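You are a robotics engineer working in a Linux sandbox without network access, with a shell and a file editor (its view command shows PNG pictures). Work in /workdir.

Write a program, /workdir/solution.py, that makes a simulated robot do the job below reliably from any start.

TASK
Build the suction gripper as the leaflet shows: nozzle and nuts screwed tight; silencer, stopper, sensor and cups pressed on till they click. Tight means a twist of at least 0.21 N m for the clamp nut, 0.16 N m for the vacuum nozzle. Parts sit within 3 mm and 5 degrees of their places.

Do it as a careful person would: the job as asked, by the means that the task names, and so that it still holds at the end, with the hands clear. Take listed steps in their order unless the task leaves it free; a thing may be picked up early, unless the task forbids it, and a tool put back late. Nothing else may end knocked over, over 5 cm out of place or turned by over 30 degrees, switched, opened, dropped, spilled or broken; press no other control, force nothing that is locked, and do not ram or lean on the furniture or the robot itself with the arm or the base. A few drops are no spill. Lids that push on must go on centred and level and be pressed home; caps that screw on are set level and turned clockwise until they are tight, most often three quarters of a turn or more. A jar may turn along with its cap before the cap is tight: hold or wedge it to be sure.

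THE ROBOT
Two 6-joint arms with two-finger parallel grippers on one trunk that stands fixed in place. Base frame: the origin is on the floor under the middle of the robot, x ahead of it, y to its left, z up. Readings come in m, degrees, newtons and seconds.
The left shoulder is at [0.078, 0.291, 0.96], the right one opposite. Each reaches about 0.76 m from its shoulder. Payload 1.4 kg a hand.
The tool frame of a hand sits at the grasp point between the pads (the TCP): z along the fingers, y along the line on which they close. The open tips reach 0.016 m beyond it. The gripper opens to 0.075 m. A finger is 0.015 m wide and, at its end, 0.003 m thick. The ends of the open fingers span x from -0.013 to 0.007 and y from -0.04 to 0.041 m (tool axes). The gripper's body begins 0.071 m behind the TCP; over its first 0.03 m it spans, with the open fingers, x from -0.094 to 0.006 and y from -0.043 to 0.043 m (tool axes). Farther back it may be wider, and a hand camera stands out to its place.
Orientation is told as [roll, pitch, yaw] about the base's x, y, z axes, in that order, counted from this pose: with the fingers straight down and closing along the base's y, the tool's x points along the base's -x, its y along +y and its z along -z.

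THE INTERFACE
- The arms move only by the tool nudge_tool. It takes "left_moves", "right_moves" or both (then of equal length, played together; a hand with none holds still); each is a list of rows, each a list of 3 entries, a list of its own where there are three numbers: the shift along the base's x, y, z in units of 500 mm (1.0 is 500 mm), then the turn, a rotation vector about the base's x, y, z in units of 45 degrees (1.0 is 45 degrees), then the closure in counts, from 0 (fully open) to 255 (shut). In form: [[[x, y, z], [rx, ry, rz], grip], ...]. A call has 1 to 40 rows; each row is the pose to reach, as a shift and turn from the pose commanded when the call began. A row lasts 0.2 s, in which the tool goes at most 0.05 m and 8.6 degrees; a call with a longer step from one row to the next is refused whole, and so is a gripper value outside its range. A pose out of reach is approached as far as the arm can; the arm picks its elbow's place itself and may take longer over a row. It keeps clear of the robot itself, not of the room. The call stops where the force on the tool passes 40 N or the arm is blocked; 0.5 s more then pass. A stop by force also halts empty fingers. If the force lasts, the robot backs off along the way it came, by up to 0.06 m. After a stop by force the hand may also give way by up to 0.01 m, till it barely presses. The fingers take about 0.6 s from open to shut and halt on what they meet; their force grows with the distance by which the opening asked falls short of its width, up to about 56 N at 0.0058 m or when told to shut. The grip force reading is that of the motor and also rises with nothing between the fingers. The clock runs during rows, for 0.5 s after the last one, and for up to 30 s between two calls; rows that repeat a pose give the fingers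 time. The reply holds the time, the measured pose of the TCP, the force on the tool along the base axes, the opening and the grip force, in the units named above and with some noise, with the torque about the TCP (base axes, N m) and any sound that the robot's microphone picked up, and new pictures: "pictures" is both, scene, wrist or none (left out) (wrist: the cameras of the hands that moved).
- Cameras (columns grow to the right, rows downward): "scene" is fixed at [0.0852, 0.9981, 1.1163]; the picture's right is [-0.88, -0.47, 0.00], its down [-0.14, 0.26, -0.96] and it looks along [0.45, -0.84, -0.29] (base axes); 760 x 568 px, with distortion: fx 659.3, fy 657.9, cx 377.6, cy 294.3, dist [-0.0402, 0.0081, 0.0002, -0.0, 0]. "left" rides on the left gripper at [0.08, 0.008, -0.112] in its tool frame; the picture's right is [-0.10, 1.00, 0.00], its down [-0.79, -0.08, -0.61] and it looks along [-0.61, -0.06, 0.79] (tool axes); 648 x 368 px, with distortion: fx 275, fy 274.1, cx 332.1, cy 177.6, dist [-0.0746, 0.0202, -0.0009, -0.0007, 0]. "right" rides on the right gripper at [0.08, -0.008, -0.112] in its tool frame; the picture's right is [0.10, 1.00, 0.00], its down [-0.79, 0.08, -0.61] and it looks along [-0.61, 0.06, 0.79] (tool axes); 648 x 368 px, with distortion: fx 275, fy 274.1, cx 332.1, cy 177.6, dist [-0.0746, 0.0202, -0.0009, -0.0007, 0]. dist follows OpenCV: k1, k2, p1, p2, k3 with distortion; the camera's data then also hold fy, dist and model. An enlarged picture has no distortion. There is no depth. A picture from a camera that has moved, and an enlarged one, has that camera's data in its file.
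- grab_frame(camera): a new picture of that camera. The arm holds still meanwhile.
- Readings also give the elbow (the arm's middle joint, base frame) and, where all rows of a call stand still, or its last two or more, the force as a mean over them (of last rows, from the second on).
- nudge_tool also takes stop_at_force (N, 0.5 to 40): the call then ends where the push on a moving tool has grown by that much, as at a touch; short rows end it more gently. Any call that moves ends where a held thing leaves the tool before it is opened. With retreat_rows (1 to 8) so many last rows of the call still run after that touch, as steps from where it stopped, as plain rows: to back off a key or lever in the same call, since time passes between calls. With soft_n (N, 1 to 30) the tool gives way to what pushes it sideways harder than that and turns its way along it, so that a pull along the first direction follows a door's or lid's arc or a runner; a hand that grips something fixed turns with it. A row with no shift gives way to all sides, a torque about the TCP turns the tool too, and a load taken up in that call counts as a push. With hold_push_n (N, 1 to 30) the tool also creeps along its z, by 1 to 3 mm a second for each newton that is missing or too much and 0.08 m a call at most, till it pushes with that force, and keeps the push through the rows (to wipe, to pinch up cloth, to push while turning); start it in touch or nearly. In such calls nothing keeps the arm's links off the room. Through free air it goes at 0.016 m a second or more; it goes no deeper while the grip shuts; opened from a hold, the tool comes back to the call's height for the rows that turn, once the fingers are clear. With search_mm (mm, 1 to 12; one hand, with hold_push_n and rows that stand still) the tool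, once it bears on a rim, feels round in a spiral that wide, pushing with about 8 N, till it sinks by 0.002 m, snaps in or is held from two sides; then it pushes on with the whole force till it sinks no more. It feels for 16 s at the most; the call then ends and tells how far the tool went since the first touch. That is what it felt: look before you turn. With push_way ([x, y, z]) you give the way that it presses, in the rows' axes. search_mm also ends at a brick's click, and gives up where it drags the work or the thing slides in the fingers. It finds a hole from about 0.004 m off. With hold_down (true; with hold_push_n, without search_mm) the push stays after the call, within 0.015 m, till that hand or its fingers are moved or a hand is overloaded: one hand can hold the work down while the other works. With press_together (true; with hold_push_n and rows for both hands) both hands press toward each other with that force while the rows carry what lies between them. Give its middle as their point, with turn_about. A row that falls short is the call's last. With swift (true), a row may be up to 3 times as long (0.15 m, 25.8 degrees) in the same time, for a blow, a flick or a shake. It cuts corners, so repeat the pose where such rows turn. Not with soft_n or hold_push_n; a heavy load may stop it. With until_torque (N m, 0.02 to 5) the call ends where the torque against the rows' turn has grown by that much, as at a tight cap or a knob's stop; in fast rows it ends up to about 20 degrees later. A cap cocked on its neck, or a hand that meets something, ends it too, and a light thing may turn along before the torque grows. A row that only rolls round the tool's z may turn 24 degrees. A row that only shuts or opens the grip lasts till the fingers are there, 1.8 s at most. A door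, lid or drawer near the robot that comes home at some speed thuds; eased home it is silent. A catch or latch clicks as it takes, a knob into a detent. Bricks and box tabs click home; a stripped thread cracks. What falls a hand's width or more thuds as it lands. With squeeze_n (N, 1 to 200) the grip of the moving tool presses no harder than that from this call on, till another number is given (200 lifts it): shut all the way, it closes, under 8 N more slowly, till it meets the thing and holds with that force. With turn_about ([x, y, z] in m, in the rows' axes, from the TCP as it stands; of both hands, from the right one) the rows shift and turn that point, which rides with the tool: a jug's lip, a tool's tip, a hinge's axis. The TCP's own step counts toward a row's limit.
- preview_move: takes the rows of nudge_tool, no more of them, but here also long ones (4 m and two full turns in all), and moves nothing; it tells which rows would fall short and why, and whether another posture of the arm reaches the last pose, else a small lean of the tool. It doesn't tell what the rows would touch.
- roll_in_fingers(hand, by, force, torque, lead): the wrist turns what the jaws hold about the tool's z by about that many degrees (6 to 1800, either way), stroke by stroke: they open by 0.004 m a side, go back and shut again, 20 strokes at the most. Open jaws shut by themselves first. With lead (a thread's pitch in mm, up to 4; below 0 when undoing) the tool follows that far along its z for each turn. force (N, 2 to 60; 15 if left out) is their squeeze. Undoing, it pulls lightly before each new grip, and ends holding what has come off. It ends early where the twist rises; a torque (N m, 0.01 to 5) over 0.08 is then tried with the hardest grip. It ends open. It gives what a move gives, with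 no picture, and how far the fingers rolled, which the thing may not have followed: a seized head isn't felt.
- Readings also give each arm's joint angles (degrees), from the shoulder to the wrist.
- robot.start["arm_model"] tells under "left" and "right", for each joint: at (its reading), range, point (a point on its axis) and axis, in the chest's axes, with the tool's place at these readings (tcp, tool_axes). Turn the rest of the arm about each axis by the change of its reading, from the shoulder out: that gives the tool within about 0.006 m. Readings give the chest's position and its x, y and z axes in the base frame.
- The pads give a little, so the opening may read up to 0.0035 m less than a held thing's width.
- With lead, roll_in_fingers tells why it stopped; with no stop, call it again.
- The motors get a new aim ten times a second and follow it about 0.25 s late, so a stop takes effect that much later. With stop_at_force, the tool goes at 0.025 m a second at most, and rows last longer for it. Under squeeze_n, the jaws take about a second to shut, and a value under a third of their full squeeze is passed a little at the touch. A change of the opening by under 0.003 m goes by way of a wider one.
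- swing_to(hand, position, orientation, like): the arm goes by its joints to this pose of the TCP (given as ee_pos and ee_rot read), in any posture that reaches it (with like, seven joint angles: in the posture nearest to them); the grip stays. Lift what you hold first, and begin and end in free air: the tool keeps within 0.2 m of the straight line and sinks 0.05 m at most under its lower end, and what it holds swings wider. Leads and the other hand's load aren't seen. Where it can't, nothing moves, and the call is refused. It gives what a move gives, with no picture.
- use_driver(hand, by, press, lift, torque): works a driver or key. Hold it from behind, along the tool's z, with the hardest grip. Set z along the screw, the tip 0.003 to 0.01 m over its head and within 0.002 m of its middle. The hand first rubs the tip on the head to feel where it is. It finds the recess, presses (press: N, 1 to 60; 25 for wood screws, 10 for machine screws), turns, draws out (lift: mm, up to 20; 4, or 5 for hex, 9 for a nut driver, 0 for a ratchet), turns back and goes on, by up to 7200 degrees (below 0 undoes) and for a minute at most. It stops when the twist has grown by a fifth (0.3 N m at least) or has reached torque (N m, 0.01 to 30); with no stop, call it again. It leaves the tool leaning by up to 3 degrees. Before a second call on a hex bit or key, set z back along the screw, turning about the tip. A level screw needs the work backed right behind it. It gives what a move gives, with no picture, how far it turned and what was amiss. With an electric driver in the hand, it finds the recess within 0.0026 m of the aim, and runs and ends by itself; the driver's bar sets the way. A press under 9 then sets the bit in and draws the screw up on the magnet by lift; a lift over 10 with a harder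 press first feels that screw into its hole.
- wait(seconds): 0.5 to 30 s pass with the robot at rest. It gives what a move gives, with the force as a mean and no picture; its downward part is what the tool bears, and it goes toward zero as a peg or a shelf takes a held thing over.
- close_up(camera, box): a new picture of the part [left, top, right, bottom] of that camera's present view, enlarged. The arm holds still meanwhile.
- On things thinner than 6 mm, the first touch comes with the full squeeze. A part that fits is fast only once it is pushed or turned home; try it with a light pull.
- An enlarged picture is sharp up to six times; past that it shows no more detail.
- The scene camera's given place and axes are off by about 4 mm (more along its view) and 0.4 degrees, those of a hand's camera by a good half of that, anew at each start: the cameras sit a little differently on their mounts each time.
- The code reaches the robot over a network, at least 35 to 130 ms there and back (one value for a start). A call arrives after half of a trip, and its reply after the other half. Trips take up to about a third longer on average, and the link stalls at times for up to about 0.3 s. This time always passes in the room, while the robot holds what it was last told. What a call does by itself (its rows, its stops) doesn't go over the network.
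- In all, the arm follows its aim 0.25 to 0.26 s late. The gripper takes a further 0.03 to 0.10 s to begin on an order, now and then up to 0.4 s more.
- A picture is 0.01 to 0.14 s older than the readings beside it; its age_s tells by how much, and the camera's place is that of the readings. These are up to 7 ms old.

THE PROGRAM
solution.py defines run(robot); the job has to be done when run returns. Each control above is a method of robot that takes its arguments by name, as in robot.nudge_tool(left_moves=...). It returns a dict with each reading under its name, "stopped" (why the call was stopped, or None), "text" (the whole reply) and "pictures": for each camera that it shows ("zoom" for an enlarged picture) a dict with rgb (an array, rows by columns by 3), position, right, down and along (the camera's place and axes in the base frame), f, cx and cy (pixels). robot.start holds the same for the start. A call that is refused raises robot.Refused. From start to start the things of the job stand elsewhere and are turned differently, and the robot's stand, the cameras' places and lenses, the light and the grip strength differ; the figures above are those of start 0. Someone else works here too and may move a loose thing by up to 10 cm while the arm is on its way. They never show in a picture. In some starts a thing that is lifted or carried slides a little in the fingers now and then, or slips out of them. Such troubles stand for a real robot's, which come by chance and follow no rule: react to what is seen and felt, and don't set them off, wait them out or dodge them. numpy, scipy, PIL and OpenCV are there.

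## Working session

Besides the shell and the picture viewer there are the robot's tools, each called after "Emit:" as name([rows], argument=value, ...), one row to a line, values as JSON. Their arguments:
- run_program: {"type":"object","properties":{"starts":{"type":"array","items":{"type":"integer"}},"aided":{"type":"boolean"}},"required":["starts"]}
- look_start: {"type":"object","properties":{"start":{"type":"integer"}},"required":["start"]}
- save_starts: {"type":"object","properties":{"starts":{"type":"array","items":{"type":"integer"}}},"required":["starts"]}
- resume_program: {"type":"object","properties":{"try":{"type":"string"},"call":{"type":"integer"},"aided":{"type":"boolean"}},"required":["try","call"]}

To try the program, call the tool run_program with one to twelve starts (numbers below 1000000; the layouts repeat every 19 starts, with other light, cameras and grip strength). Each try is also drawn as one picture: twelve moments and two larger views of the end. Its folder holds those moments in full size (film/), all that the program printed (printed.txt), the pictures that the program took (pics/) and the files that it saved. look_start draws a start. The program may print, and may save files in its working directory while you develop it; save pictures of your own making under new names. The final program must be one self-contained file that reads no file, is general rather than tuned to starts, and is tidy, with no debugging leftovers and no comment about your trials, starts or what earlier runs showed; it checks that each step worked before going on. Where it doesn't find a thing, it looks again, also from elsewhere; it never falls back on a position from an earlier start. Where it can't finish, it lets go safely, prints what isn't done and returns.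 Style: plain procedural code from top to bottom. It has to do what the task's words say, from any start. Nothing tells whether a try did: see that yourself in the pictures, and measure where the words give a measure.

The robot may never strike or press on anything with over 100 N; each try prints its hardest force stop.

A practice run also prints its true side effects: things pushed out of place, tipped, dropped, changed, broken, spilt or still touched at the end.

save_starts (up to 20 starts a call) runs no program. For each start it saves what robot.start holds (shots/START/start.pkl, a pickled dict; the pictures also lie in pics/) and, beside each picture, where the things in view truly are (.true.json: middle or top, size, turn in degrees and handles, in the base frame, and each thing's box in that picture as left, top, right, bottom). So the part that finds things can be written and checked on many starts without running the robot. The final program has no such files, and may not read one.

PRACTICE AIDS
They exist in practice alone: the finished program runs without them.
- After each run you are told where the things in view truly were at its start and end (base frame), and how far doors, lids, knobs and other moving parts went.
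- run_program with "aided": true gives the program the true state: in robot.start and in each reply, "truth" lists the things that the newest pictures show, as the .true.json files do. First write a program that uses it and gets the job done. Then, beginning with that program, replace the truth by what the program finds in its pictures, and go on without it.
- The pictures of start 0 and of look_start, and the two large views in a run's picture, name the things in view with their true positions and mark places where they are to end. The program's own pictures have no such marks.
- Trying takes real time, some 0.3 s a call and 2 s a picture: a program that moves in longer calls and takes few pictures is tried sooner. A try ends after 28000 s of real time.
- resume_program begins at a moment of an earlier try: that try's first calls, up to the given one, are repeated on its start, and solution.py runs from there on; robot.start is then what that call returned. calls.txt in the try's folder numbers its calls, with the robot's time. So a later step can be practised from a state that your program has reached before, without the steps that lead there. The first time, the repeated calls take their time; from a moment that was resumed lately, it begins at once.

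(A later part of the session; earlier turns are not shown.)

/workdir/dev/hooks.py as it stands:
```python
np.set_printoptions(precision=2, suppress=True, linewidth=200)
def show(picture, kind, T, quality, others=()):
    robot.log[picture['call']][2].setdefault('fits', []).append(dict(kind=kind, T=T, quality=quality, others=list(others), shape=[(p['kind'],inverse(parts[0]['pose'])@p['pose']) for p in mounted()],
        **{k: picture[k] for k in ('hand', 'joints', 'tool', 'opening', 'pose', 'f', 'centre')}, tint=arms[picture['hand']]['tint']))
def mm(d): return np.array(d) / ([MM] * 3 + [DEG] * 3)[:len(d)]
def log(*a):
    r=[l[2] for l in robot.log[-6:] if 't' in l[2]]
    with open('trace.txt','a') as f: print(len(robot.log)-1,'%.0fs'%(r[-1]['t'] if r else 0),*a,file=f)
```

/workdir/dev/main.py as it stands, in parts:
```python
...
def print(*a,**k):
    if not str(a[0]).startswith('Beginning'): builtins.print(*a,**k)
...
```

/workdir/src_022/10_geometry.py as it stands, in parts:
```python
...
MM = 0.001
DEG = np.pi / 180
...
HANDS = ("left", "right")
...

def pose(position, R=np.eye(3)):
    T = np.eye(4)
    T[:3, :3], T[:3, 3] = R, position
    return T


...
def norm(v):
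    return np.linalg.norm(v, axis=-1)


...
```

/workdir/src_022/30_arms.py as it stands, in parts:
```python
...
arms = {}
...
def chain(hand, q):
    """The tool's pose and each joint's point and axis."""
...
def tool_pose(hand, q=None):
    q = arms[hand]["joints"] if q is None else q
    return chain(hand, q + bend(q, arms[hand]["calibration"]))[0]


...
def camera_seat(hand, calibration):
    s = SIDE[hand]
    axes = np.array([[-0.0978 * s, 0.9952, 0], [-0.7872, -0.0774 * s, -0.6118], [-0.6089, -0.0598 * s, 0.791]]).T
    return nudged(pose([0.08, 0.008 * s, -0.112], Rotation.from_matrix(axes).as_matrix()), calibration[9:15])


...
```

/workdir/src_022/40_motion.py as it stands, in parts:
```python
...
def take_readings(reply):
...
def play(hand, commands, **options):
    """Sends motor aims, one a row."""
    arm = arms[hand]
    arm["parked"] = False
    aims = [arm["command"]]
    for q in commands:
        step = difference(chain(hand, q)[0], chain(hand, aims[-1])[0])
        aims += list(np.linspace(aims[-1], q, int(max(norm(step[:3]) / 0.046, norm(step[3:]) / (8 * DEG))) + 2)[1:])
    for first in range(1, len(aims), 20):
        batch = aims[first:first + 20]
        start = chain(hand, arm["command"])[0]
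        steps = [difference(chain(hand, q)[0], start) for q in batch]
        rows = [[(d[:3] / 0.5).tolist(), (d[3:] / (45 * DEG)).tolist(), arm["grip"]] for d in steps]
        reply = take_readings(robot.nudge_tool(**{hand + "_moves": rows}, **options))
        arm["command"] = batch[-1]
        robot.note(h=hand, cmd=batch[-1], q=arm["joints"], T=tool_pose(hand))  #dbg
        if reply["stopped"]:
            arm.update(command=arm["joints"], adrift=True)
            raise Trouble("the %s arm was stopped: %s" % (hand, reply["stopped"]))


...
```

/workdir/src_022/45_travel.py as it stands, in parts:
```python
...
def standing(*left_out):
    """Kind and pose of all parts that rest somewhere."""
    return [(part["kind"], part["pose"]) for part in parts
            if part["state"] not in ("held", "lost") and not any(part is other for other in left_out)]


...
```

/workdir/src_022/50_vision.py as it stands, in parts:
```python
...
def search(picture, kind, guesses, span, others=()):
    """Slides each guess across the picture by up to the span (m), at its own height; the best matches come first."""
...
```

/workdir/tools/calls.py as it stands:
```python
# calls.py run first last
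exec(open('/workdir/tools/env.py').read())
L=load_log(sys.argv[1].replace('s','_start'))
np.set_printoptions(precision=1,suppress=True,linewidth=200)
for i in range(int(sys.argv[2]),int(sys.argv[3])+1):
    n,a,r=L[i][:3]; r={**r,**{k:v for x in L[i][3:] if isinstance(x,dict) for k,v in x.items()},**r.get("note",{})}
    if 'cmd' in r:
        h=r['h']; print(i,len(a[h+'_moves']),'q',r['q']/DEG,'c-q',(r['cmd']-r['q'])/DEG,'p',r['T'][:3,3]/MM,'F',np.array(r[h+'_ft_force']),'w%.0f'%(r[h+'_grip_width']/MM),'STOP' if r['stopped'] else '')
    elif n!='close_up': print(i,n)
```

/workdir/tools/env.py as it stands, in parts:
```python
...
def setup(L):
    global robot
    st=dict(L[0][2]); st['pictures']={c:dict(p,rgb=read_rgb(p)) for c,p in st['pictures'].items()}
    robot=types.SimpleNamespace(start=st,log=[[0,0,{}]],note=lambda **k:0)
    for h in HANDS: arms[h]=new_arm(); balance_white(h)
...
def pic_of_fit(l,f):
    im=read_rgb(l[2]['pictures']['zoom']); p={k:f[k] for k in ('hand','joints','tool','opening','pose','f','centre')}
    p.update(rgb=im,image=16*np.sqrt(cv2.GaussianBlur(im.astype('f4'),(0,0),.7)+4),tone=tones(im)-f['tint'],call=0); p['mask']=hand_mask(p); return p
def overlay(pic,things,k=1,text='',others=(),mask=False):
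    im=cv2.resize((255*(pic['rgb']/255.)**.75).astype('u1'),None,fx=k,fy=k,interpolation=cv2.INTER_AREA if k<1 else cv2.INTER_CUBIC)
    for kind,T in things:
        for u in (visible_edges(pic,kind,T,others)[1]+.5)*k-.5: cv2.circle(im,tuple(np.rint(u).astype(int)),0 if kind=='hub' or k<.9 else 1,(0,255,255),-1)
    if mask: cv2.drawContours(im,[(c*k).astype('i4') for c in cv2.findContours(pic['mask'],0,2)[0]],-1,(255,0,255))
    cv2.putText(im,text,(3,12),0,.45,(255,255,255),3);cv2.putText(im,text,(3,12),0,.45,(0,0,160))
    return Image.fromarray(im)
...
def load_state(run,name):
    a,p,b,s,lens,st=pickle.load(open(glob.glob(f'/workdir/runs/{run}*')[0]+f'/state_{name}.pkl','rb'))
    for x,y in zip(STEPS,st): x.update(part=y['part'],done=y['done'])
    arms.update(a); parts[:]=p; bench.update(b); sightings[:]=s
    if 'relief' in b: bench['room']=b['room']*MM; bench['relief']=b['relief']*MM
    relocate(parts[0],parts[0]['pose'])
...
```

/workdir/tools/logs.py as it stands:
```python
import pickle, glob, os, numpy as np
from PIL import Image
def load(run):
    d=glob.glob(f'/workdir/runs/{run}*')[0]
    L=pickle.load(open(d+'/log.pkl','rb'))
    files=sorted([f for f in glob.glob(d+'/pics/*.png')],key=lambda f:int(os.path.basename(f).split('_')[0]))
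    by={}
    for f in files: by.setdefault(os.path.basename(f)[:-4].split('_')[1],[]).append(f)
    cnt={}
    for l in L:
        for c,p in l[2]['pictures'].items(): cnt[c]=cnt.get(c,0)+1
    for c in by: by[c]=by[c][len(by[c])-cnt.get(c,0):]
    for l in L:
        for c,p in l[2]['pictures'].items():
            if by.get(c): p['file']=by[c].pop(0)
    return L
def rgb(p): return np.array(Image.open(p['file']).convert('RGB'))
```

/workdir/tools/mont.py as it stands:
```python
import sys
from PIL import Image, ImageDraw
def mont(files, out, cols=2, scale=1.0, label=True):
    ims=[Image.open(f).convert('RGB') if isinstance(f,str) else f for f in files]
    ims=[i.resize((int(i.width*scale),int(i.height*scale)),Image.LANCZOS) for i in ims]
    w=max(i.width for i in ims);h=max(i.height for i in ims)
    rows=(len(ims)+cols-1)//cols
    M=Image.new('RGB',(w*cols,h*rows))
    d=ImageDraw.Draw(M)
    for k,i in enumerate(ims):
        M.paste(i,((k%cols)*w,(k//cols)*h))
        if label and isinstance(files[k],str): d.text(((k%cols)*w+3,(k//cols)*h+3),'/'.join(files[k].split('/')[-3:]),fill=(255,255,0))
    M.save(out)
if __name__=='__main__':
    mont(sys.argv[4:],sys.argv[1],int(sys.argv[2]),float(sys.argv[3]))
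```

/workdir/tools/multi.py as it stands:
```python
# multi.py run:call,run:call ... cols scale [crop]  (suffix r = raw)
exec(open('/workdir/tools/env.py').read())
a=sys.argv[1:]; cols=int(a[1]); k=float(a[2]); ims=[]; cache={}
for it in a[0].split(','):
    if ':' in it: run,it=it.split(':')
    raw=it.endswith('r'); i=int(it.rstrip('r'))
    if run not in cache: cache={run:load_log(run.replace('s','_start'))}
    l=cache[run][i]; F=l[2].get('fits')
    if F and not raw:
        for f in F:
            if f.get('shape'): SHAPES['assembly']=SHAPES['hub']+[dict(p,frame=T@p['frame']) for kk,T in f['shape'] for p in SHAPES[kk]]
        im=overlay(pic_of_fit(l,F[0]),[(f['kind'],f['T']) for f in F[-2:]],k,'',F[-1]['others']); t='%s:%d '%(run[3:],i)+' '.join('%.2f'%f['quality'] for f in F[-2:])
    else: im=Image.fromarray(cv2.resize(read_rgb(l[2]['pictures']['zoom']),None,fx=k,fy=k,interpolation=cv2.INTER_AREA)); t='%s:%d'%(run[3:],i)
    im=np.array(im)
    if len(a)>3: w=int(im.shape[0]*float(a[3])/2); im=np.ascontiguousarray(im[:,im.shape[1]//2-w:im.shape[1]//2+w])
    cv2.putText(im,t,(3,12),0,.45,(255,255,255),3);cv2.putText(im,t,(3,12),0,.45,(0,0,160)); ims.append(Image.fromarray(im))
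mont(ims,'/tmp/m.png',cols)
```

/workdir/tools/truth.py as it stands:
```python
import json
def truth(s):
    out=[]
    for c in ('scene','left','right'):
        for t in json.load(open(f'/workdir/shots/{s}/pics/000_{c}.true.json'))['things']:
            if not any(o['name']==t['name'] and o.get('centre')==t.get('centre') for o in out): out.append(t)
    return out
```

```bash
cd /workdir && sed -i 's/r={\*\*r,.*$/r={**r,**r.get("notes",[{}])[0]}/' tools/calls.py; python3 tools/calls.py 022s43 453 467 | tr -s ' '; echo; python3 tools/calls.py 022s45 497 507 | tr -s ' '
```

```text
453 7 q [ 3.1 72.1 31.9 40.1 -1.1 -2.4] c-q [-0. -1.1 -1.2 0.2 -0.1 -0.2] p [704.5 303.6 827.9] F [-2.2 0.3 -2.4] w32 
455 7 q [ 3.1 74.7 30.9 37.5 -1.1 -2.3] c-q [-0.1 1.6 -2.5 1.7 -0.1 -0.2] p [711.8 303.9 812. ] F [-6.7 -1.3 0.3] w32 
457 10 q [ 3.1 83.9 21.6 39.5 -1.1 -2.3] c-q [-0.1 -0.1 -1.7 0.7 -0. -0.2] p [712. 303.9 766. ] F [ 7.3 0.9 -2.9] w32 
458 4 q [ 3.1 81.7 24.5 38.1 -1.2 -2.3] c-q [ 0. 1.7 -3.8 1.7 -0.1 -0. ] p [713.6 303.6 775.1] F [-6.3 0.9 -0.1] w32 
459 4 q [ 3.1 80.8 25.7 36. -1.2 -2.3] c-q [-0. 1.1 -1.8 2. -0. -0.1] p [719.6 304. 781.9] F [-2.5 -0.8 -0.4] w32 
460 4 q [ 3.2 83.1 23.4 38.1 -1.2 -2.3] c-q [-0. -1.8 1.7 -1.1 0. -0. ] p [712.9 304.3 766.1] F [ 6.7 0.8 -2. ] w32 
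461 4 q [ 3.1 80.9 25.1 37.6 -1.1 -2.3] c-q [-0. 1.7 -2.6 1.2 -0.1 -0. ] p [715.7 304. 780.8] F [-12. -0.3 1. ] w32 
462 4 q [ 3.1 82.3 25.2 37.5 -1.3 -2.3] c-q [-0. -0.7 -0.5 -0.1 -0.1 -0. ] p [710.9 304. 764.9] F [-7.7 -0.1 -1.3] w32 
463 4 q [ 3.1 82.6 22.6 38.5 -1.2 -2.3] c-q [-0.1 -0.7 1.6 -0.8 0.1 -0. ] p [716.5 303.8 777. ] F [-5.4 -0.6 1.1] w32 
464 2 q [ 3.1 80.8 26.1 36.7 -1.2 -2.3] c-q [-0. 1. -1.9 1. 0.1 -0.1] p [715.4 303.2 777.5] F [-8.1 -1.1 0.8] w0 
465 17 q [ 0.3 15.9 136.1 -5. 0.1 -0.5] c-q [ 0.2 5.4 -2.6 -5.6 0.1 -0.2] p [434.3 286.2 811.9] F [-4.2 0.1 1. ] w0 STOP
466 2 q [ 0.3 15.8 135.9 -5. 0.1 -0.5] c-q [-0. 0.1 0.2 -0. -0. 0. ] p [435.7 286.2 813.3] F [-4.8 -0.9 0.9] w0 
467 8 q [ 0.3 11.3 131.5 2.3 0.1 -0.5] c-q [ 0. -0.5 1.4 0.7 -0. -0.1] p [448.3 285.5 850.4] F [ 1.1 -0.1 0. ] w0 

497 9 q [ 5.7 73.8 31.6 33.8 -13.1 -16.4] c-q [ 0.1 -0.9 2. -0.1 -0.3 0. ] p [702.7 346.1 813. ] F [ 6.7 0.8 -0.1] w43 
499 11 q [ 5.7 78.5 33.6 27.8 -13.1 -16.4] c-q [-0.1 -1.1 1.5 -0.1 -0.2 0.2] p [703. 346.3 762. ] F [ 3. 0.1 -1. ] w43 
500 4 q [ 5.7 78.4 32.8 29.8 -13.3 -16.4] c-q [ 0. -0.5 0.9 -1.1 -0.4 -0. ] p [698.9 345.5 763.7] F [ 6.6 0.8 -0.2] w43 
501 6 q [ 5.8 78.7 31.7 29. -13.9 -16.5] c-q [-0. -0.5 1.4 0.1 0.2 0.1] p [705.8 345.2 770. ] F [-2.4 -1. -0.1] w43 
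502 4 q [ 5.7 79.7 29.9 31.3 -13.5 -16.5] c-q [-0. -1.3 2.7 -1.7 0.1 0. ] p [701.6 344.8 765.5] F [ 5.9 -0.3 0. ] w43 
503 6 q [ 5.6 79.8 31.2 30.5 -13.6 -16.5] c-q [ 0.1 -0.3 -0.9 0.7 -0.1 0. ] p [698.8 344.1 758. ] F [12.1 1.7 -1.1] w43 
504 4 q [ 5.6 79.4 32. 30. -13.6 -16.5] c-q [ 0.1 -0.4 -0.7 0.4 0.1 0.1] p [698.3 343.6 757.9] F [ 5.5 -0.1 -1. ] w43 
505 4 q [ 5.6 79.1 31.3 29.9 -13.3 -16.5] c-q [-0. -0.5 0.9 -0.1 -0.2 0. ] p [702.8 345.4 765.9] F [-10.2 -1. -0.6] w43 
506 6 q [ 5.7 79.3 32.2 30.2 -13.3 -16.5] c-q [ 0. -0.6 -0.4 -0.1 -0.1 0.1] p [697.1 345. 757.2] F [-1.2 -0.2 1. ] w43 STOP
507 8 q [ 5.6 77.2 27.9 35.5 -13.3 -16.5] c-q [ 0.1 -0.7 1.9 -0.8 -0.1 0. ] p [701.4 344.9 796.5] F [-3.4 -0.8 0.8] w43 
```

```bash
cd /workdir && cat > /tmp/a.py <<'E'
exec(open('/workdir/tools/env.py').read())
import re,collections
np.set_printoptions(precision=2,suppress=True)
L=load_log('022_start43'); setup(L)
print(L[457][2]['text'][:420]); print([k for k in L[456][2]])
for i in (454,456,478,482,486,488):
    take_readings(L[i-1][2]); h='left'
    C=chain(h,arms[h]['joints'])[0]@camera_seat(h,np.zeros(16)); p=L[i][2]['pictures']['zoom']
    print(i,(np.array(p['position'])-C[:3,3])/MM,np.cross(C[:3,2],p['along'])/DEG, arms[h]['joints']/DEG)
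cnt=collections.Counter()
for s in (43,45,39):
    L=load_log('022_start%d'%s)
    for i,l in enumerate(L):
        if l[0]=='nudge_tool':
            k=re.sub(r'[-\d.]+','#',l[2]['text'].split('\nt:')[0].split('t: ')[0])[:200]; cnt[k]+=1
print(cnt.most_common(8))
E
python3 /tmp/a.py
```

```text
t: 936.0
left_ee_pos: [0.6954, 0.3328, 0.7578]
left_ee_rot: [0.5, -34.9, 0.3]
left_ft_force: [7.3, 0.9, -2.9]
left_ft_torque: [0.01, 0.05, 0.03]
left_grip_width: 0.032
left_gripper_force: 0.1
left_joint angles: [-3.1, 83.9, 0.0, 21.6, 39.6, 88.9, -2.3]
left_elbow: [0.342, 0.3149, 0.9882]
right_ee_pos: [0.299, -0.467, 0.9389]
right_ee_rot: [0.0, -7.4, -34.8]
right_ft_force: [-1.2, -0.2, -0.5]
right_ft_torque: [0.03, -
['stopped', 'text', '1.19 times; it has an f, cx and cy of its own', 'pictures', 'fits']
454 [ 0.26 -0.67 -0.7 ] [-0.01 -0.14 -0.  ] [ 3.07 72.13 31.93 40.11 -1.12 -2.4 ]
456 [-1.13 -0.66 -2.  ] [-0.01  0.32 -0.09] [ 3.08 74.69 30.88 37.49 -1.07 -2.3 ]
478 [ 0.38 -0.35 -0.65] [-0.05 -0.1  -0.11] [ 7.65 58.94 44.94 50.63 -1.18 -3.11]
482 [-0.96 -0.32 -1.39] [-0.01  0.1  -0.03] [ 2.06 69.11 34.32 35.72  3.9   3.12]
486 [-1.48 -0.43 -2.38] [-0.04  0.41 -0.05] [ 2.07 69.64 35.08 32.85  4.12  3.11]
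488 [ 0.11 -0.47 -0.56] [ 0.   -0.07 -0.01] [ 1.99 74.12 34.71 29.61  4.35  3.38]
[('', 4274)]
```

```bash
cd /workdir && cat > /tmp/a.py <<'E'
exec(open('/workdir/tools/env.py').read())
np.set_printoptions(precision=2,suppress=True,linewidth=200)
rows=[];cq=[];st=[]
for s in (43,45,39,54,44,38):
    L=load_log('022_start%d'%s); setup(L); R={h:[] for h in HANDS}
    for i,l in enumerate(L):
        if 'left_ee_pos' in l[2]:
            l[2].pop('heard',None); take_readings(l[2])
            for n in l[2].get('notes',[]):
                if 'cmd' in n: h0=n['h']; cq.append(np.r_[n['q'][2],np.abs(n['cmd']-n['q'])[1:4]]/DEG)
                if 'settle' in n: st.append([arms[h0]['joints'][2]/DEG,n['settle'][0]])
        if l[0]=='close_up':
            h=l[1]['camera'];C=chain(h,arms[h]['joints'])[0]@camera_seat(h,np.zeros(16)); p=l[2]['pictures']['zoom']
            R[h].append(np.r_[arms[h]['joints'][2]/DEG,(np.array(p['position'])-C[:3,3])@C[:3,:3]/MM,np.cross(C[:3,2],p['along'])@C[:3,:3]/DEG])
    for h in HANDS:
        a=np.array(R[h]); a[:,1:]-=np.median(a[:,1:],0); rows+=list(a)
a=np.array(rows);cq=np.array(cq);st=np.array(st)
for lo,hi in ((0,30),(30,35),(35,40),(40,45),(45,50),(50,60),(60,80),(80,110),(110,180)):
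    m=(a[:,0]>=lo)&(a[:,0]<hi); k=(cq[:,0]>=lo)&(cq[:,0]<hi); j=(st[:,0]>=lo)&(st[:,0]<hi)
    if m.any(): print(lo,m.sum(),np.percentile(norm(a[m,1:4]),[50,90,100]),np.percentile(norm(a[m,4:]),[50,90,100]),np.median(cq[k,1:],0),j.sum(),st[j,1].mean().round(1) if j.any() else '')
E
python3 /tmp/a.py;  t(){ awk -v a=$2 -v b=$3 '$1>=a && $1<=b' runs/022_start$1/trace.txt | tr -s ' ' | cut -c1-${4:-110}; }; t 39 400 660 | grep -n -m1 "TROUBLE" ; t 39 440 660 | grep -v "aim\|checkp\|stand" | head -64
```

```text
0 25 [0.66 1.74 3.9 ] [0.07 0.39 0.79] [0.94 1.39 0.83] 4 7.0
30 46 [0.64 1.78 2.77] [0.06 0.21 0.84] [0.48 0.76 0.36] 10 7.1
35 58 [0.41 1.41 3.01] [0.05 0.22 0.56] [0.3  0.52 0.24] 14 7.7
40 63 [0.46 0.75 2.14] [0.05 0.14 0.53] [0.37 0.51 0.24] 12 5.8
45 87 [0.41 0.71 1.05] [0.04 0.11 0.22] [0.33 0.32 0.21] 30 5.1
50 253 [0.35 0.65 1.58] [0.04 0.09 0.35] [0.38 0.32 0.21] 58 5.1
60 663 [0.36 0.61 3.79] [0.05 0.11 0.59] [0.39 0.29 0.22] 133 4.2
80 966 [0.46 0.73 1.11] [0.06 0.14 0.3 ] [0.31 0.23 0.2 ] 315 2.5
110 192 [0.46 0.74 1.12] [0.04 0.08 0.21] [0.19 0.16 0.16] 63 2.1
90:577 1166s TROUBLE the long does not go on
443 931s from [0. 0. 0.]
443 931s at [ 1.58 -2. 31.46 -0.2 0.63 0.33]
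444 934s at [-1.47 0.34 18.18 0.9 1.6 0.23]
444 934s at [-1.47 0.34 18.18 0.9 1.6 0.23]
445 936s at [ 0.34 0.48 10.5 0.86 -0.44 -0.02]
446 940s at [-0.65 0.24 9.59 0.17 -0.38 0.91]
447 945s at [-1.03 -0.13 8.94 -0.18 -0.16 1.42]
448 949s at [-1.06 -0.16 7.32 -0.08 0.04 1.64]
451 953s in hand 0.74 [ 0.13 0.07 -0.58 0.01 -0.69 -0.21]
456 960s from [0.08 0.9 0. ]
456 960s at [ 1.47 -1. 31.11 -0.36 0.73 0.07]
457 962s at [-0.38 0.58 25.45 0.49 1.27 -0.06]
458 966s at [-0.72 0.22 25.49 -0.45 -0.14 0.92]
461 970s in hand 0.70 [-1.03 0. 1.24 -0.03 -3.03 -0.61]
471 983s from [ 0.51 -1.16 -0.85]
471 983s at [ 2.11 -3.2 29.81 -0.23 0.02 0.06]
472 986s at [ 0.97 -1.21 24.56 0.75 0.49 0. ]
473 990s at [-0.24 -1.54 24.27 -0.3 -0.03 0.75]
476 994s in hand 0.68 [ 0.82 0.04 -0.55 -0.02 2.6 0.51]
496 1022s from [-2. 0.03 -1.74]
496 1022s at [-0.49 -1.89 29.08 -0.11 -0.07 -0.1 ]
497 1024s at [-1.51 0.97 17.12 0.89 0.51 -0.02]
497 1024s at [-1.51 0.97 17.12 0.89 0.51 -0.02]
498 1027s adrift left [ 0.29 1.75 1.3 -3.31 -1.08 -0.42] [-49.41 39.72 104.21 36.87 5.22 -89.52]
498 1027s at [-0.26 0.18 12.4 0.84 -0.71 0.12]
499 1031s at [-0.9 -0.17 11.51 0.12 -0.93 0.84]
500 1036s at [-0.89 -0.42 10.91 0.04 -0.86 1.51]
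501 1040s at [-0.9 -0.17 10.08 -0.18 -0.73 1.57]
504 1044s in hand 0.74 [ 0.08 -0.09 -0.38 0.07 -0.05 -0.02]
522 1069s from [ 1.02 0.67 -1.74]
522 1069s at [ 2.3 -1.27 29.13 0.22 0.25 0.08]
523 1072s at [ 1.85 0.55 25.27 0.91 0.58 0.12]
524 1076s at [ 1.86 0.24 25.3 -0.38 -0.37 1.26]
527 1079s in hand 0.70 [ 0.26 0.12 -0.36 0.01 0.82 0.14]
543 1102s from [-0.83 -2.12 -1.03]
543 1102s at [ 0.39 -4.22 29.83 0. -0.18 0.01]
544 1104s at [-1.74 0.02 15.95 1.5 0.66 -0.02]
544 1104s at [-1.74 0.02 15.95 1.5 0.66 -0.02]
545 1106s adrift left [ 0.27 1.65 1.27 -3.62 -1.16 -0.41] [-49.3 39.34 104.6 36.7 4.45 -90.31]
545 1106s at [-0.06 -0.24 12.4 1.23 -0.49 0.12]
546 1111s at [-0.84 -0.68 11.42 0.39 -0.77 0.94]
547 1115s at [-0.89 -0.47 10.61 0.15 -0.61 1.26]
548 1120s at [-0.87 -0.91 9.93 0.13 -0.34 1.74]
551 1123s in hand 0.70 [ 0.26 0.03 -0.34 0.02 0.41 0.11]
560 1136s from [-1.33 1.78 -1.03]
560 1136s at [-0.15 0.1 29.16 0.07 0.37 -0.05]
561 1138s at [-1.02 1.45 25.35 0.78 0.68 -0.17]
562 1143s at [-1.64 0.56 25.35 -0.55 -0.25 0.87]
565 1146s in hand 0.71 [-0.15 0.03 -0.01 0.02 -0.02 -0.07]
574 1158s from [ 1.93 -0.99 -0.95]
574 1158s at [ 3.06 -2.71 29.14 -0.24 -0.24 -0.03]
575 1161s at [ 2.34 -1.31 25.49 0.35 0.11 -0.06]
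576 1165s at [ 2.12 -1.11 25.65 -0.32 -0.2 0.91]
577 1166s TROUBLE the long does not go on
585 1182s in hand 0.71 [-0.94 -0.1 1.68 0.13 -7.08 -0.93]
585 1182s TROUBLE out of the left arm's reach
590 1191s in hand 0.75 [ 0.15 -0.07 -0.64 0.06 1.92 0.06]
590 1191s TROUBLE out of the left arm's reach
595 1200s in hand 0.75 [ 0.17 0.01 -0.35 0.06 0.43 0.11]
595 1200s TROUBLE out of the left arm's reach
600 1209s in hand 0.75 [ 0.15 -0. -0.2 0.05 0.9 0.13]
600 1209s TROUBLE out of the left arm's reach
605 1218s in hand 0.75 [ 0.11 0.03 -0.28 0.06 0.07 -0.02]
605 1218s TROUBLE out of the left arm's reach
```

```bash
cd /workdir && t(){ awk -v a=$2 -v b=$3 '$1>=a && $1<=b' runs/022_start$1/trace.txt | tr -s ' ' | cut -c1-${4:-110}; }; t 39 380 442 | grep "pick\|in hand\|width\|bring"; t 39 621 690 | grep -v "aim\|checkp\|stand\|seen" | head -20; python3 tools/multi.py 022s39:451,452,505,585 2 0.8
```

```text
383 819s bring long to [0.46 0.48] yaw 20 tilt 0 cost 10.7
383 819s pick long [0.68 0.36 0.74] {'hand': 'left', 'lean': 40, 'rank': 0} 4.6
393 838s width 24.8 [-0.14 -0.83 -0.56 0.07 0.06 0.02]
395 842s in hand 0.80 [ 0.18 0.02 0.43 -0.04 0.25 0.01]
402 854s pick long [0.46 0.48 0.74] {'hand': 'left', 'lean': 0, 'rank': 0} 0.6
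412 871s width 25.2 [-0.42 0.78 0.43 -0.56 -0.51 0.16]
415 876s in hand 0.72 [ 0.29 0.26 -0.34 -0.02 -0.03 0. ]
419 888s in hand 0.72 [-2.71 -0.28 2.1 -0.09 -6.23 -1. ]
436 922s in hand 0.70 [ 0.38 0.03 -0.42 0.04 0.18 -0.03]
625 1252s in hand 0.74 [ 0.05 -0.01 -0.11 0.07 0.47 0.09]
627 1258s adrift left [-0.04 -0.78 4. -1.51 -0.05 0.06] [23.86 82.47 22.89 83.02 -1.15 -3.43]
633 1267s pick long [0.47 0.48 0.74] {'hand': 'left', 'lean': 0, 'rank': 0} 0.6
642 1282s width 25.2 [ 0.71 0.19 0.75 0.22 -0.02 -0.18]
645 1287s in hand 0.69 [-0.66 -0.02 -0.5 -0.04 0.22 -0.01]
649 1298s in hand 0.71 [ 0.35 0.01 -0.14 -0.05 -0.1 0.08]
656 1307s from [0. 0. 0.]
656 1307s at [ 1.36 -1.52 30.36 0.2 -0.11 -0.02]
657 1310s at [-0.55 1.14 18.97 1.24 0.61 -0.05]
657 1310s at [-0.55 1.14 18.97 1.24 0.61 -0.05]
658 1312s at [ 0.77 0.46 1.63 0.42 -0.03 0.07]
658 1312s at [ 0.77 0.46 1.63 0.42 -0.03 0.07]
658 1312s at [ 0.77 0.46 1.63 0.42 -0.03 0.07]
658 1312s at [ 0.77 0.46 1.63 0.42 -0.03 0.07]
666 1325s inspect long 0.65 [-0.11 -0.06 0.1 -0. 0.02 -0.06]
667 1329s pick short [0.48 0.4 0.74] {'hand': 'left', 'lean': 0, 'rank': 0} 0.6
676 1345s width 24.8 [-0.38 -0.68 0.47 0.28 0.2 0.01]
679 1349s in hand 0.65 [-0.18 0.15 -0.42 -0.19 0.37 0.37]
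682 1360s in hand 0.68 [ 0.45 0.17 -0.38 -0.29 -0.01 -0.22]
689 1368s from [0. 0. 0.]
```

View /tmp/m.png

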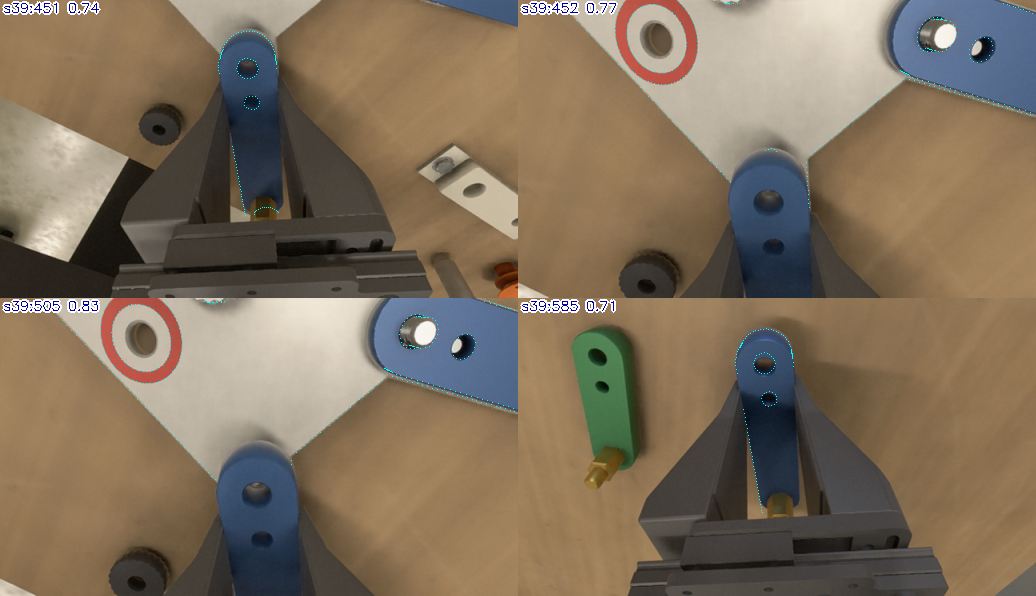

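```bash
cd /workdir && cat > /tmp/a.py <<'E'
exec(open('/workdir/tools/env.py').read())
np.set_printoptions(precision=1,suppress=True,linewidth=200)
L=load_log('022_start43'); setup(L); load_state('022_start43','3'); h='left'
n=L[465][2]['notes'][0]; print(tool_pose(h,n['cmd'])[:3,3]/MM, chain(h,n['cmd'])[0][:3,3]/MM, L[465][2]['left_ee_pos'], L[465][2]['t']-L[464][2]['t'])
S=chain(h,L[464][2]['notes'][0]['cmd'])[0]
print(np.array([np.r_[S[:3,3]/MM+np.array(r[0])*500,r[1][1]*45] for r in L[465][1]['left_moves']]).T)
for k,T in standing():
    if norm(T[:2,3]-[.38,.29])<.14: print(k,T[:3,3]/MM)
E
python3 /tmp/a.py; python3 tools/calls.py 022s43 489 506 | tr -s ' ' | awk '$2>8'
```

```text
[459.2 287.  801.6] [439.9 304.5 789.8] [0.4145, 0.3025, 0.8004] 3.800000000000068
[[704.2 706.  704.5 684.2 651.2 617.2 583.6 550.  516.4 483.1 450.1 434.1 433.3 432.9 432.6 432.6 439.9]
 [332.8 332.9 332.8 325.  319.6 315.3 311.9 309.1 306.8 304.9 303.4 302.9 304.4 304.4 304.4 304.4 304.5]
 [800.4 838.8 872.5 881.3 887.2 888.3 886.4 882.3 876.4 869.1 860.7 824.3 802.  787.  779.6 779.6 789.8]
 [ -3.5  -4.6  -5.1  -5.2  -4.3  -3.5  -2.9  -2.3  -1.7  -1.2  -0.7   1.8   1.7   1.7   1.7   1.7   0.4]]
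sensor [458.9 201.4 739.9]
nut [349.5 228.3 739.8]
489 10 q [ 2. 77.2 37.6 25.9 4.4 3.4] c-q [-0.1 -0.7 0.4 -0. -0.1 -0.2] p [719.2 302.5 766.9] F [ 2.5 -0.4 -0.5] w32 
495 17 q [ 0.8 21.4 137.8 -16.6 0.1 -0.9] c-q [-0.1 -0.2 -0.8 -0.4 -0.3 0. ] p [449.5 289.2 792.2] F [-2.9 0.8 -1.1] w15 
505 19 q [17.2 41.3 80.1 63.5 -1. 63.9] c-q [-0. -0.1 -0.6 0.5 -0.3 0.1] p [474.9 366. 843.9] F [-2.7 -0.5 0.3] w44 
```

```bash
cd /workdir && grep adrift runs/02[012]_*/trace.txt | sed 's/runs.//; s/_start/s/; s/.trace.txt//' | tr -s ' ' | cut -c1-130; cat > /tmp/a.py <<'E'
exec(open('/workdir/tools/env.py').read())
np.set_printoptions(precision=1,suppress=True,linewidth=200)
for s in (43,45,39,54):
    L=load_log('022_start%d'%s); last={}
    for i,l in enumerate(L):
        for n in l[2].get('notes',[]):
            if 'cmd' in n:
                h=n['h']
                if h in last and last[h][2]<29*DEG and n['q'][2]>55*DEG: print(s,i,round(last[h][2]/DEG),(chain(h,n['cmd'])[0]-chain(h,n['q'])[0])[:3,3]/MM,end='; ')
                last[h]=n['q']
E
python3 /tmp/a.py
```

```text
020s22:100 223s adrift right [-0.15 -2.14 3.59 -1.98 0.12 0.08] [-4.42 68.22 27.48 58.72 0.61 -2.74]
020s26:112 236s adrift left [ 0.02 1.66 -3.07 1.69 0.27 -0.24] [-0.93 65.73 32.08 75.75 0.94 1.18]
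020s28:1233 2359s adrift right [-0.33 -3.79 5.49 -3.13 0.35 -0.12] [ -16.46 52.29 38.5 72.01 -0.26 -100.81]
020s28:1294 2485s adrift left [-0.9 -1.34 3.31 -0.76 0.15 -1.63] [ 16.73 29.73 74.95 67.42 1.48 -43.97]
020s28:1581 3101s adrift left [-0.35 -2.73 3.77 -0.73 0.2 -0.47] [-19.21 70.79 32.69 23.18 1.32 4.14]
020s28:1583 3104s adrift left [-0.18 -3.1 3.48 -2.17 0.02 0.01] [-18.86 70.1 26.95 27.29 1.11 4.61]
020s28:1587 3115s adrift right [ 0.25 -1.93 3.41 -0.97 -0.2 0.89] [-4.47 72.2 30.62 24.64 -0.18 -1.67]
020s28:1589 3118s adrift right [ 0.17 -2.15 3.3 -1.75 0.03 0.51] [-4.72 65.95 35.28 21.73 0.03 -2.56]
020s29:1409 2734s adrift right [ 0.17 -1.48 3.81 -1.65 -0.24 -0.05] [ 1.85 71.36 28.41 31.31 0.47 -0.64]
020s31:543 1169s adrift right [-0.05 -3.46 3.55 -2.28 0.08 -0.06] [-0.26 70.71 27.56 45.95 0.47 -2.51]
021s23:113 260s adrift left [-0.07 -0.89 4.02 -1.23 -0.09 -0.13] [17.31 75.31 25.8 31.84 -3.29 -0.91]
022s38:382 808s adrift left [-0.71 2.77 1.48 -5.01 1.72 0.95] [ 0.37 33.32 113.18 31.4 -2.84 108.34]
022s38:400 841s adrift left [-0.51 2.95 1.51 -5.22 1.12 0.29] [ -0.08 33.45 112.81 31.86 -1.98 108.7 ]
022s39:430 905s adrift left [ 0.35 1.32 1.23 -3.15 -0.72 -0.17] [-48.02 40.85 101.26 38.74 4.27 -88.77]
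022s39:498 1027s adrift left [ 0.29 1.75 1.3 -3.31 -1.08 -0.42] [-49.41 39.72 104.21 36.87 5.22 -89.52]
022s39:545 1106s adrift left [ 0.27 1.65 1.27 -3.62 -1.16 -0.41] [-49.3 39.34 104.6 36.7 4.45 -90.31]
022s39:627 1258s adrift left [-0.04 -0.78 4. -1.51 -0.05 0.06] [23.86 82.47 22.89 83.02 -1.15 -3.43]
022s40:294 630s adrift left [-0.21 2.24 0.89 -3.22 0.78 -0.01] [-16.65 62.41 57.15 60.88 -1.53 38.42]
022s40:315 669s adrift left [-0.27 1.97 1.38 -3.7 0.75 -0.03] [-16.75 62.29 57.47 60.59 -1.35 38.26]
022s40:329 698s adrift left [-0.3 1.93 1.47 -3.77 1.12 0.04] [-16.73 62.01 58.06 60.06 -1.1 38.17]
022s40:349 736s adrift left [-0.13 1.83 1.9 -3.91 0.56 -0.1 ] [-16.95 62.44 57.3 60.36 -1.05 38.31]
022s40:366 768s adrift left [-0.11 2.1 1.6 -3.76 0.27 0.11] [-17.09 60.98 60.09 58.54 -0.62 38.4 ]
022s40:385 805s adrift left [-0.15 2.1 1.45 -3.61 0.54 -0.06] [-16.85 62.22 57.73 59.84 -0.64 38.15]
022s41:461 926s adrift left [ 0.04 -0.49 3.12 -1.65 -0.01 0.05] [-49.04 71.24 31.32 65.53 -2.8 -17.58]
022s43:447 919s adrift left [-0.03 -2.39 3.25 -1.34 -0.01 0.02] [ 3.12 72.24 29.84 41.13 -1.01 -2.19]
022s43:637 1250s adrift left [-0.01 -1.4 3.79 -1.99 -0.35 -0.46] [-42.6 68.85 32.22 69.3 -5.07 -17.73]
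022s43:1228 2400s adrift left [ 0.01 -3.9 4.45 -3.49 -0.13 -0.28] [-13.01 69.99 24.96 73.54 -0.97 -1.41]
022s44:434 879s adrift left [-0.02 2.33 1.43 -3.49 0.08 -0.17] [-50.7 65.45 49.87 60.85 -9.84 -53.47]
022s44:454 916s adrift left [ 0.01 2.39 1.39 -3.7 0.19 -0.19] [-48.48 59.64 61.68 50.98 -15.8 -55.12]
022s44:472 951s adrift left [-0.05 1.78 2.37 -3.07 0.42 -0.3 ] [-46.3 55.6 70.68 42.53 -21.77 -56.09]
022s44:506 1008s adrift left [ 0.02 2.12 2.04 -3.13 0.49 -0.56] [-45.42 54.61 73.53 38.99 -24.63 -56.17]
022s44:532 1053s adrift left [-0.16 2.22 1.95 -3.08 0.71 -0.24] [-45.43 53.82 75.32 37.49 -25. -55.96]
022s44:560 1102s adrift left [-0.01 2.3 1.93 -3.26 0.46 -0.39] [-45.14 54.41 74.33 38.03 -25.38 -56.38]
022s45:416 844s adrift left [ 0.11 1.62 2.09 -4.22 -0.17 0.01] [-28.33 64.86 52.67 62.26 2.74 -28.59]
022s45:438 884s adrift left [ 0.08 2.3 0.87 -3.35 -0.15 0.04] [-28.36 64.81 52.79 62.05 2.74 -28.7 ]
022s45:462 927s adrift left [-0.02 1.83 1.9 -3.86 -0.21 0.01] [-28.4 63.83 54.7 60.56 2.59 -28.92]
022s45:480 961s adrift left [ 0.15 2.39 0.93 -3.17 -0.42 -0.23] [-28.33 63.88 54.64 60.15 2.46 -28.81]
022s45:1078 2071s adrift left [-0.31 -1.52 3.18 -0.48 0.17 0.04] [-54.37 63.78 36.56 69.07 -3.7 -41.78]
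022s45:1514 2894s adrift right [-0.04 2.51 -5.7 3.36 0.15 0.07] [21.27 76.13 26.1 25.24 -4.15 -3.3 ]
022s49:550 1098s adrift left [ 0.02 2.13 1.96 -4.34 -0.16 -0.03] [-37.27 58.54 64.19 50.85 -1.35 -23.42]
022s49:567 1132s adrift left [-0.1 2.16 1.92 -4.32 -0.01 -0.02] [-37.41 58.21 64.83 50.17 -1.58 -23.53]
022s49:586 1168s adrift left [ 0.01 2.31 1.75 -4.14 -0.17 0.01] [-37.09 57.7 65.82 49.35 -1.86 -23.71]
022s50:146 376s adrift right [ 0.11 -1.29 3.72 -1.29 -0.16 0.02] [-0.2 67.64 32.96 43.65 0.45 -2.64]
022s50:848 2110s adrift right [ 0.1 -2.28 3.26 -0.15 -0.34 0.26] [11.53 72.89 27.35 38.94 0.46 -2.66]
022s53:29 64s adrift right [-0.1 -0.55 3.55 -1.3 0.16 -0.25] [ 33.55 63.13 29.55 76.21 2.72 -47.18]
022s53:82 191s adrift right [-0.01 -0.36 3.96 -1.06 0.19 0.12] [-28.84 67.45 28.47 67.65 2.42 0.04]
022s53:335 709s adrift left [-0.16 1.95 1.48 -3.51 0.53 0.04] [-21.72 63.12 56.39 63.21 -0.04 38.94]
022s53:365 761s adrift left [-0.17 1.69 1.99 -4.02 0.53 -0.05] [-21.83 63.01 56.67 62.94 0.06 38.96]
022s53:384 798s adrift left [-0.09 1.92 1.74 -3.89 0.47 0.05] [-21.77 62.81 57.12 62.5 0.26 38.97]
022s53:402 833s adrift left [-0.09 1.94 1.74 -3.9 0.51 -0.08] [-22.08 62.81 57.11 62.17 0.44 39.2 ]
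022s53:421 869s adrift left [-0.08 2.23 1.36 -3.5 0.5 -0.07] [-22.04 61.56 59.52 60.66 0.69 39.31]
022s53:448 917s adrift left [-0.05 1.72 2.1 -4.15 0.65 -0.03] [-22.38 58.85 64.09 56.31 2.46 39.74]
022s53:465 951s adrift left [-0.14 2.06 1.55 -3.92 0.66 0.03] [-22.88 58.38 64.99 55.49 2.74 40.39]
022s53:490 996s adrift left [-0.09 2.27 1.4 -3.72 0.46 0.11] [-22.64 57.21 67.31 53.77 3.04 40.02]
022s54:220 504s adrift right [-0.09 -4.31 6.39 -3.84 -0.13 0.12] [11.6 69.7 27.39 50.36 -0.64 -1.45]
022s54:222 506s adrift right [-0.14 -2.43 3.26 -2.11 -0.04 0.18] [11.56 74.04 28.93 44.55 -0.57 -1.44]
022s54:501 1025s adrift left [ 0.04 2.53 1.22 -3.66 -0.14 -0.25] [-33.25 57.56 65.96 48.26 -5.54 -26.11]
022s54:522 1065s adrift left [-0.01 2.11 2.01 -4.32 -0.12 -0.01] [-33.16 56.95 67.19 47.05 -6.03 -26.18]
022s54:542 1103s adrift left [ 0.07 2.27 1.79 -4.21 -0.02 -0.09] [-33.04 57.19 66.79 47.39 -6.13 -26.38]
43 36 27 [1.5 1.6 4.8]; 43 465 26 [ 25.5   2.  -10.6]; 43 1240 29 [ 4.8 -4.4  9.1]; 54 1538 28 [-0.1  1.2  2.2]; 54 1722 28 [ -1.   -3.4 -10.6]; 
```

```bash
cd /workdir && cat > tools/att.py <<'E'
import sys,glob,re,numpy as np
for run in sorted(glob.glob('/workdir/runs/%s_*'%sys.argv[1])):
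    out=[]
    for l in open(run+'/trace.txt'):
        m=re.search(r'pick (\w+)',l)
        if m: out.append([m[1][:3],0])
        if '  from ' in l: out[-1][1]+=1
    print(run[-3:].strip('t'),' '.join('%s%d'%(k,n) for k,n in out if n>1 or n and k in('lon','sho')))
E
python3 tools/att.py 022; t(){ awk -v a=$2 -v b=$3 '$1>=a && $1<=b' runs/022_start$1/trace.txt | tr -s ' ' | cut -d' ' -f1,3- | cut -c1-${4:-110}; }; t 53 318 520 | grep -v "aim\|adrift\|seen" | uniq | awk '/ at /{printf " >%s", $0; next}{printf "\n%s",$0}' | sed -E 's/ >[0-9]+ at \[ ?([^ ]+ [^ ]+ [^ ]+)[^]]*\]/ (\1)/g' | head -30
```

```text
38 lon1 lon3 sho1 sho1
39 lon2 lon9 lon1 sho1 sho1 cup2
40 lon6 lon1 sho1 sho1
41 lon1 lon3 sho1 sho1
43 lon3 lon2 sho1 sho1
44 lon1 lon2 sho7 sho1
45 lon4 lon1 sho1 sho1
49 lon1 lon1 sho2 sho4
50 
53 lon9 lon2 sho1 sho1 cup2
54 lon1 lon1 sho4 sho1 sil2
56 lon1 lon2 sho1 sho1 nut4 cup2 cup2

319 in hand 0.76 [-3.06 -0.4 5.38 0.03 -2.22 0. ]
333 from [0. 0. 0.] (0.77 -0.24 28.91) (-1.36 1.16 20.77) (-0.84 -0.16 19.99) (-0.84 -0.2 19.6) (-0.6 -0.62 19.61) (-0.2 -0.72 19.34)
341 in hand 0.70 [ 0.22 0.04 -0.31 0.02 0.13 0. ]
363 from [-0. -0. 0.] (1.89 -0.31 30.75) (-1.23 1.56 20.77) (-1.09 -0.09 20.26) (-0.82 0.11 19.82) (-0.59 -0.24 19.63) (-0.09 -0.3 19.39)
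371 in hand 0.72 [ 0.12 0.09 -0.44 0.05 0.28 0.05]
382 from [0.08 0.9 0. ] (1.51 0.38 30.14) (-2. 2.21 21.35) (-1.27 0.56 20.95) (-1.11 0.78 20.45) (-0.85 0.58 20.24) (-0.35 0.64 20.06)
390 in hand 0.70 [ 0.22 -0.02 -0.39 -0.03 0.36 0.02]
400 from [ 0.77 -1.01 0. ] (2.42 -1.35 29.78) (-0.9 0.19 21.94) (-0.52 -1.57 21.14) (-0.37 -1.4 20.72) (0.07 -1.27 20.53) (0.48 -1.65 20.34)
408 in hand 0.71 [ 0.28 0.02 -0.11 0. 0.45 0.06]
419 from [-1.53 0.27 0. ] (-0.19 -0.22 30.11) (-2.69 0.64 21.7) (-2.24 -0.62 21.4) (-1.98 -0.4 20.97) (-2.14 -0.66 20.69) (-1.64 -0.61 20.49)
427 in hand 0.71 [-0.2 -0.12 0.17 0.01 3.02 0.02]
446 from [1.52 0.97 0. ] (3.14 0.1 30.35) (0.05 0.99 20.82) (0.29 -0.45 20.41) (0.52 -0.14 19.93) (0.75 -0.19 19.83) (1.05 -0.37 19.6)
454 in hand 0.71 [ 0.25 0.11 -0.43 -0.02 0.48 0.08]
463 from [-0.52 -1.94 0. ] (0.59 -2.48 29.57) (-2.67 -1.3 21.19) (-2.38 -2.28 20.68) (-2.2 -2.22 19.99) (-2.15 -2.79 19.83) (-1.11 -2.73 20.02)
471 in hand 0.72 [ 0.1 0.03 -0.77 -0.07 0.63 0.01]
488 from [-1.02 1.96 0. ] (0.87 1.29 30.7) (-2.4 2.8 21.8) (-2.04 1.63 21.2) (-1.88 1.62 20.78) (-1.53 1.65 20.57) (-1.1 0.85 20.48)
496 in hand 0.71 [ 0.41 0.02 -0.34 -0.04 0.24 0. ]
500 from [ 2.24 -0.82 0. ] (4.13 -1.43 30.54) (1.11 0.82 13.86) (2.73 -0.85 -1.73)
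511 inspect long 0.56 [ 0.17 -0.04 0.19 0.01 -0.01 0.07]
512 == checkpoint 3
512 bring long to [0.38 0.34] yaw 80 tilt 0 cost 3.8
512 pick long [0.45 0.33 0.74] {'hand': 'left', 'lean': 0, 'rank': 0} 0.7
```

```bash
cd /workdir && cat > tools/jumps.py <<'E'
import sys,glob,re,numpy as np
for run in sorted(glob.glob('/workdir/runs/%s_*'%sys.argv[1])):
    out=[]
    for l in open(run+'/trace.txt'):
        m=re.search(r'pick (\w+).*lean.: (\S+), .rank.: (\w+)',l)
        if m: kind=m[1][:3]+'/%s/%s'%(m[2],m[3])
        m=re.search(r'in hand (\S+) \[(.*)\]',l)
        if m:
            v=np.array(m[2].split(),float)
            if abs(v[2])>2 or abs(v[0])>4 or abs(v[4])>4 or float(m[1])<.45: out.append('%s %s %s (%.0f %.0f %.0fd)'%(l.split()[0],kind,m[1][1:],v[0],v[2],v[4]))
    print(run[-3:].strip('t'),'; '.join(out))
E
python3 tools/jumps.py 022; cat > /tmp/a.py <<'E'
exec(open('/workdir/tools/env.py').read())
L=load_log('022_start53'); ims=[]
for i in range(316,324):
  for f in L[i][2].get('fits',[]):
    if f['kind']=='long':
      p=pic_of_fit(L[i],f); im=overlay(p,[(f['kind'],f['T'])],2,'',f['others'],mask=True); ims.append(im.crop((380,0,920,736))); print(i)
mont(ims,'/tmp/m.png',2)
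E
python3 /tmp/a.py
```

```text
38 375 lon/0/0 .75 (-3 5 -2d)
39 419 lon/0/0 .72 (-3 2 -6d); 585 lon/0/0 .71 (-1 2 -7d); 1484 sil/21/0 .61 (-2 4 0d)
40 279 lon/0/0 .68 (-3 6 -2d); 1539 cup/35/0 .91 (-6 -1 -0d)
41 1216 sil/21/0 .55 (-3 3 -2d)
43 590 sho/0/0 .70 (-2 2 -1d)
44 413 sho/14/0 .70 (-0 2 -1d); 416 sho/14/0 .65 (-2 3 -2d); 440 sho/14/0 .65 (0 -3 7d); 460 sho/14/0 .65 (-0 -3 7d); 478 sho/14/0 .66 (0 -2 3d); 1516 sen/0/0 .67 (-1 2 1d)
45 121 lon/0/0 .70 (-2 3 -0d); 224 noz/0/0 .78 (1 2 -1d); 391 lon/0/0 .75 (-2 2 -1d); 394 lon/0/0 .73 (-1 2 -1d)
49 536 sho/7/0 .66 (-2 3 -1d)
50 
53 319 lon/0/0 .76 (-3 5 -2d); 660 sho/7/0 .70 (-2 2 -1d)
54 116 sho/0/0 .62 (-2 3 -2d); 482 sho/7/0 .68 (-2 3 -1d); 1376 sil/21/0 .57 (-2 4 1d); 1609 cup/14/0 .37 (-1 3 -7d); 1648 cup/14/0 .43 (-0 -0 -1d); 1724 cup/28/0 .13 (1 0 2d)
56 130 lon/0/0 .68 (-3 2 -8d); 1619 cup/0/0 .54 (14 7 37d)
316
319
```

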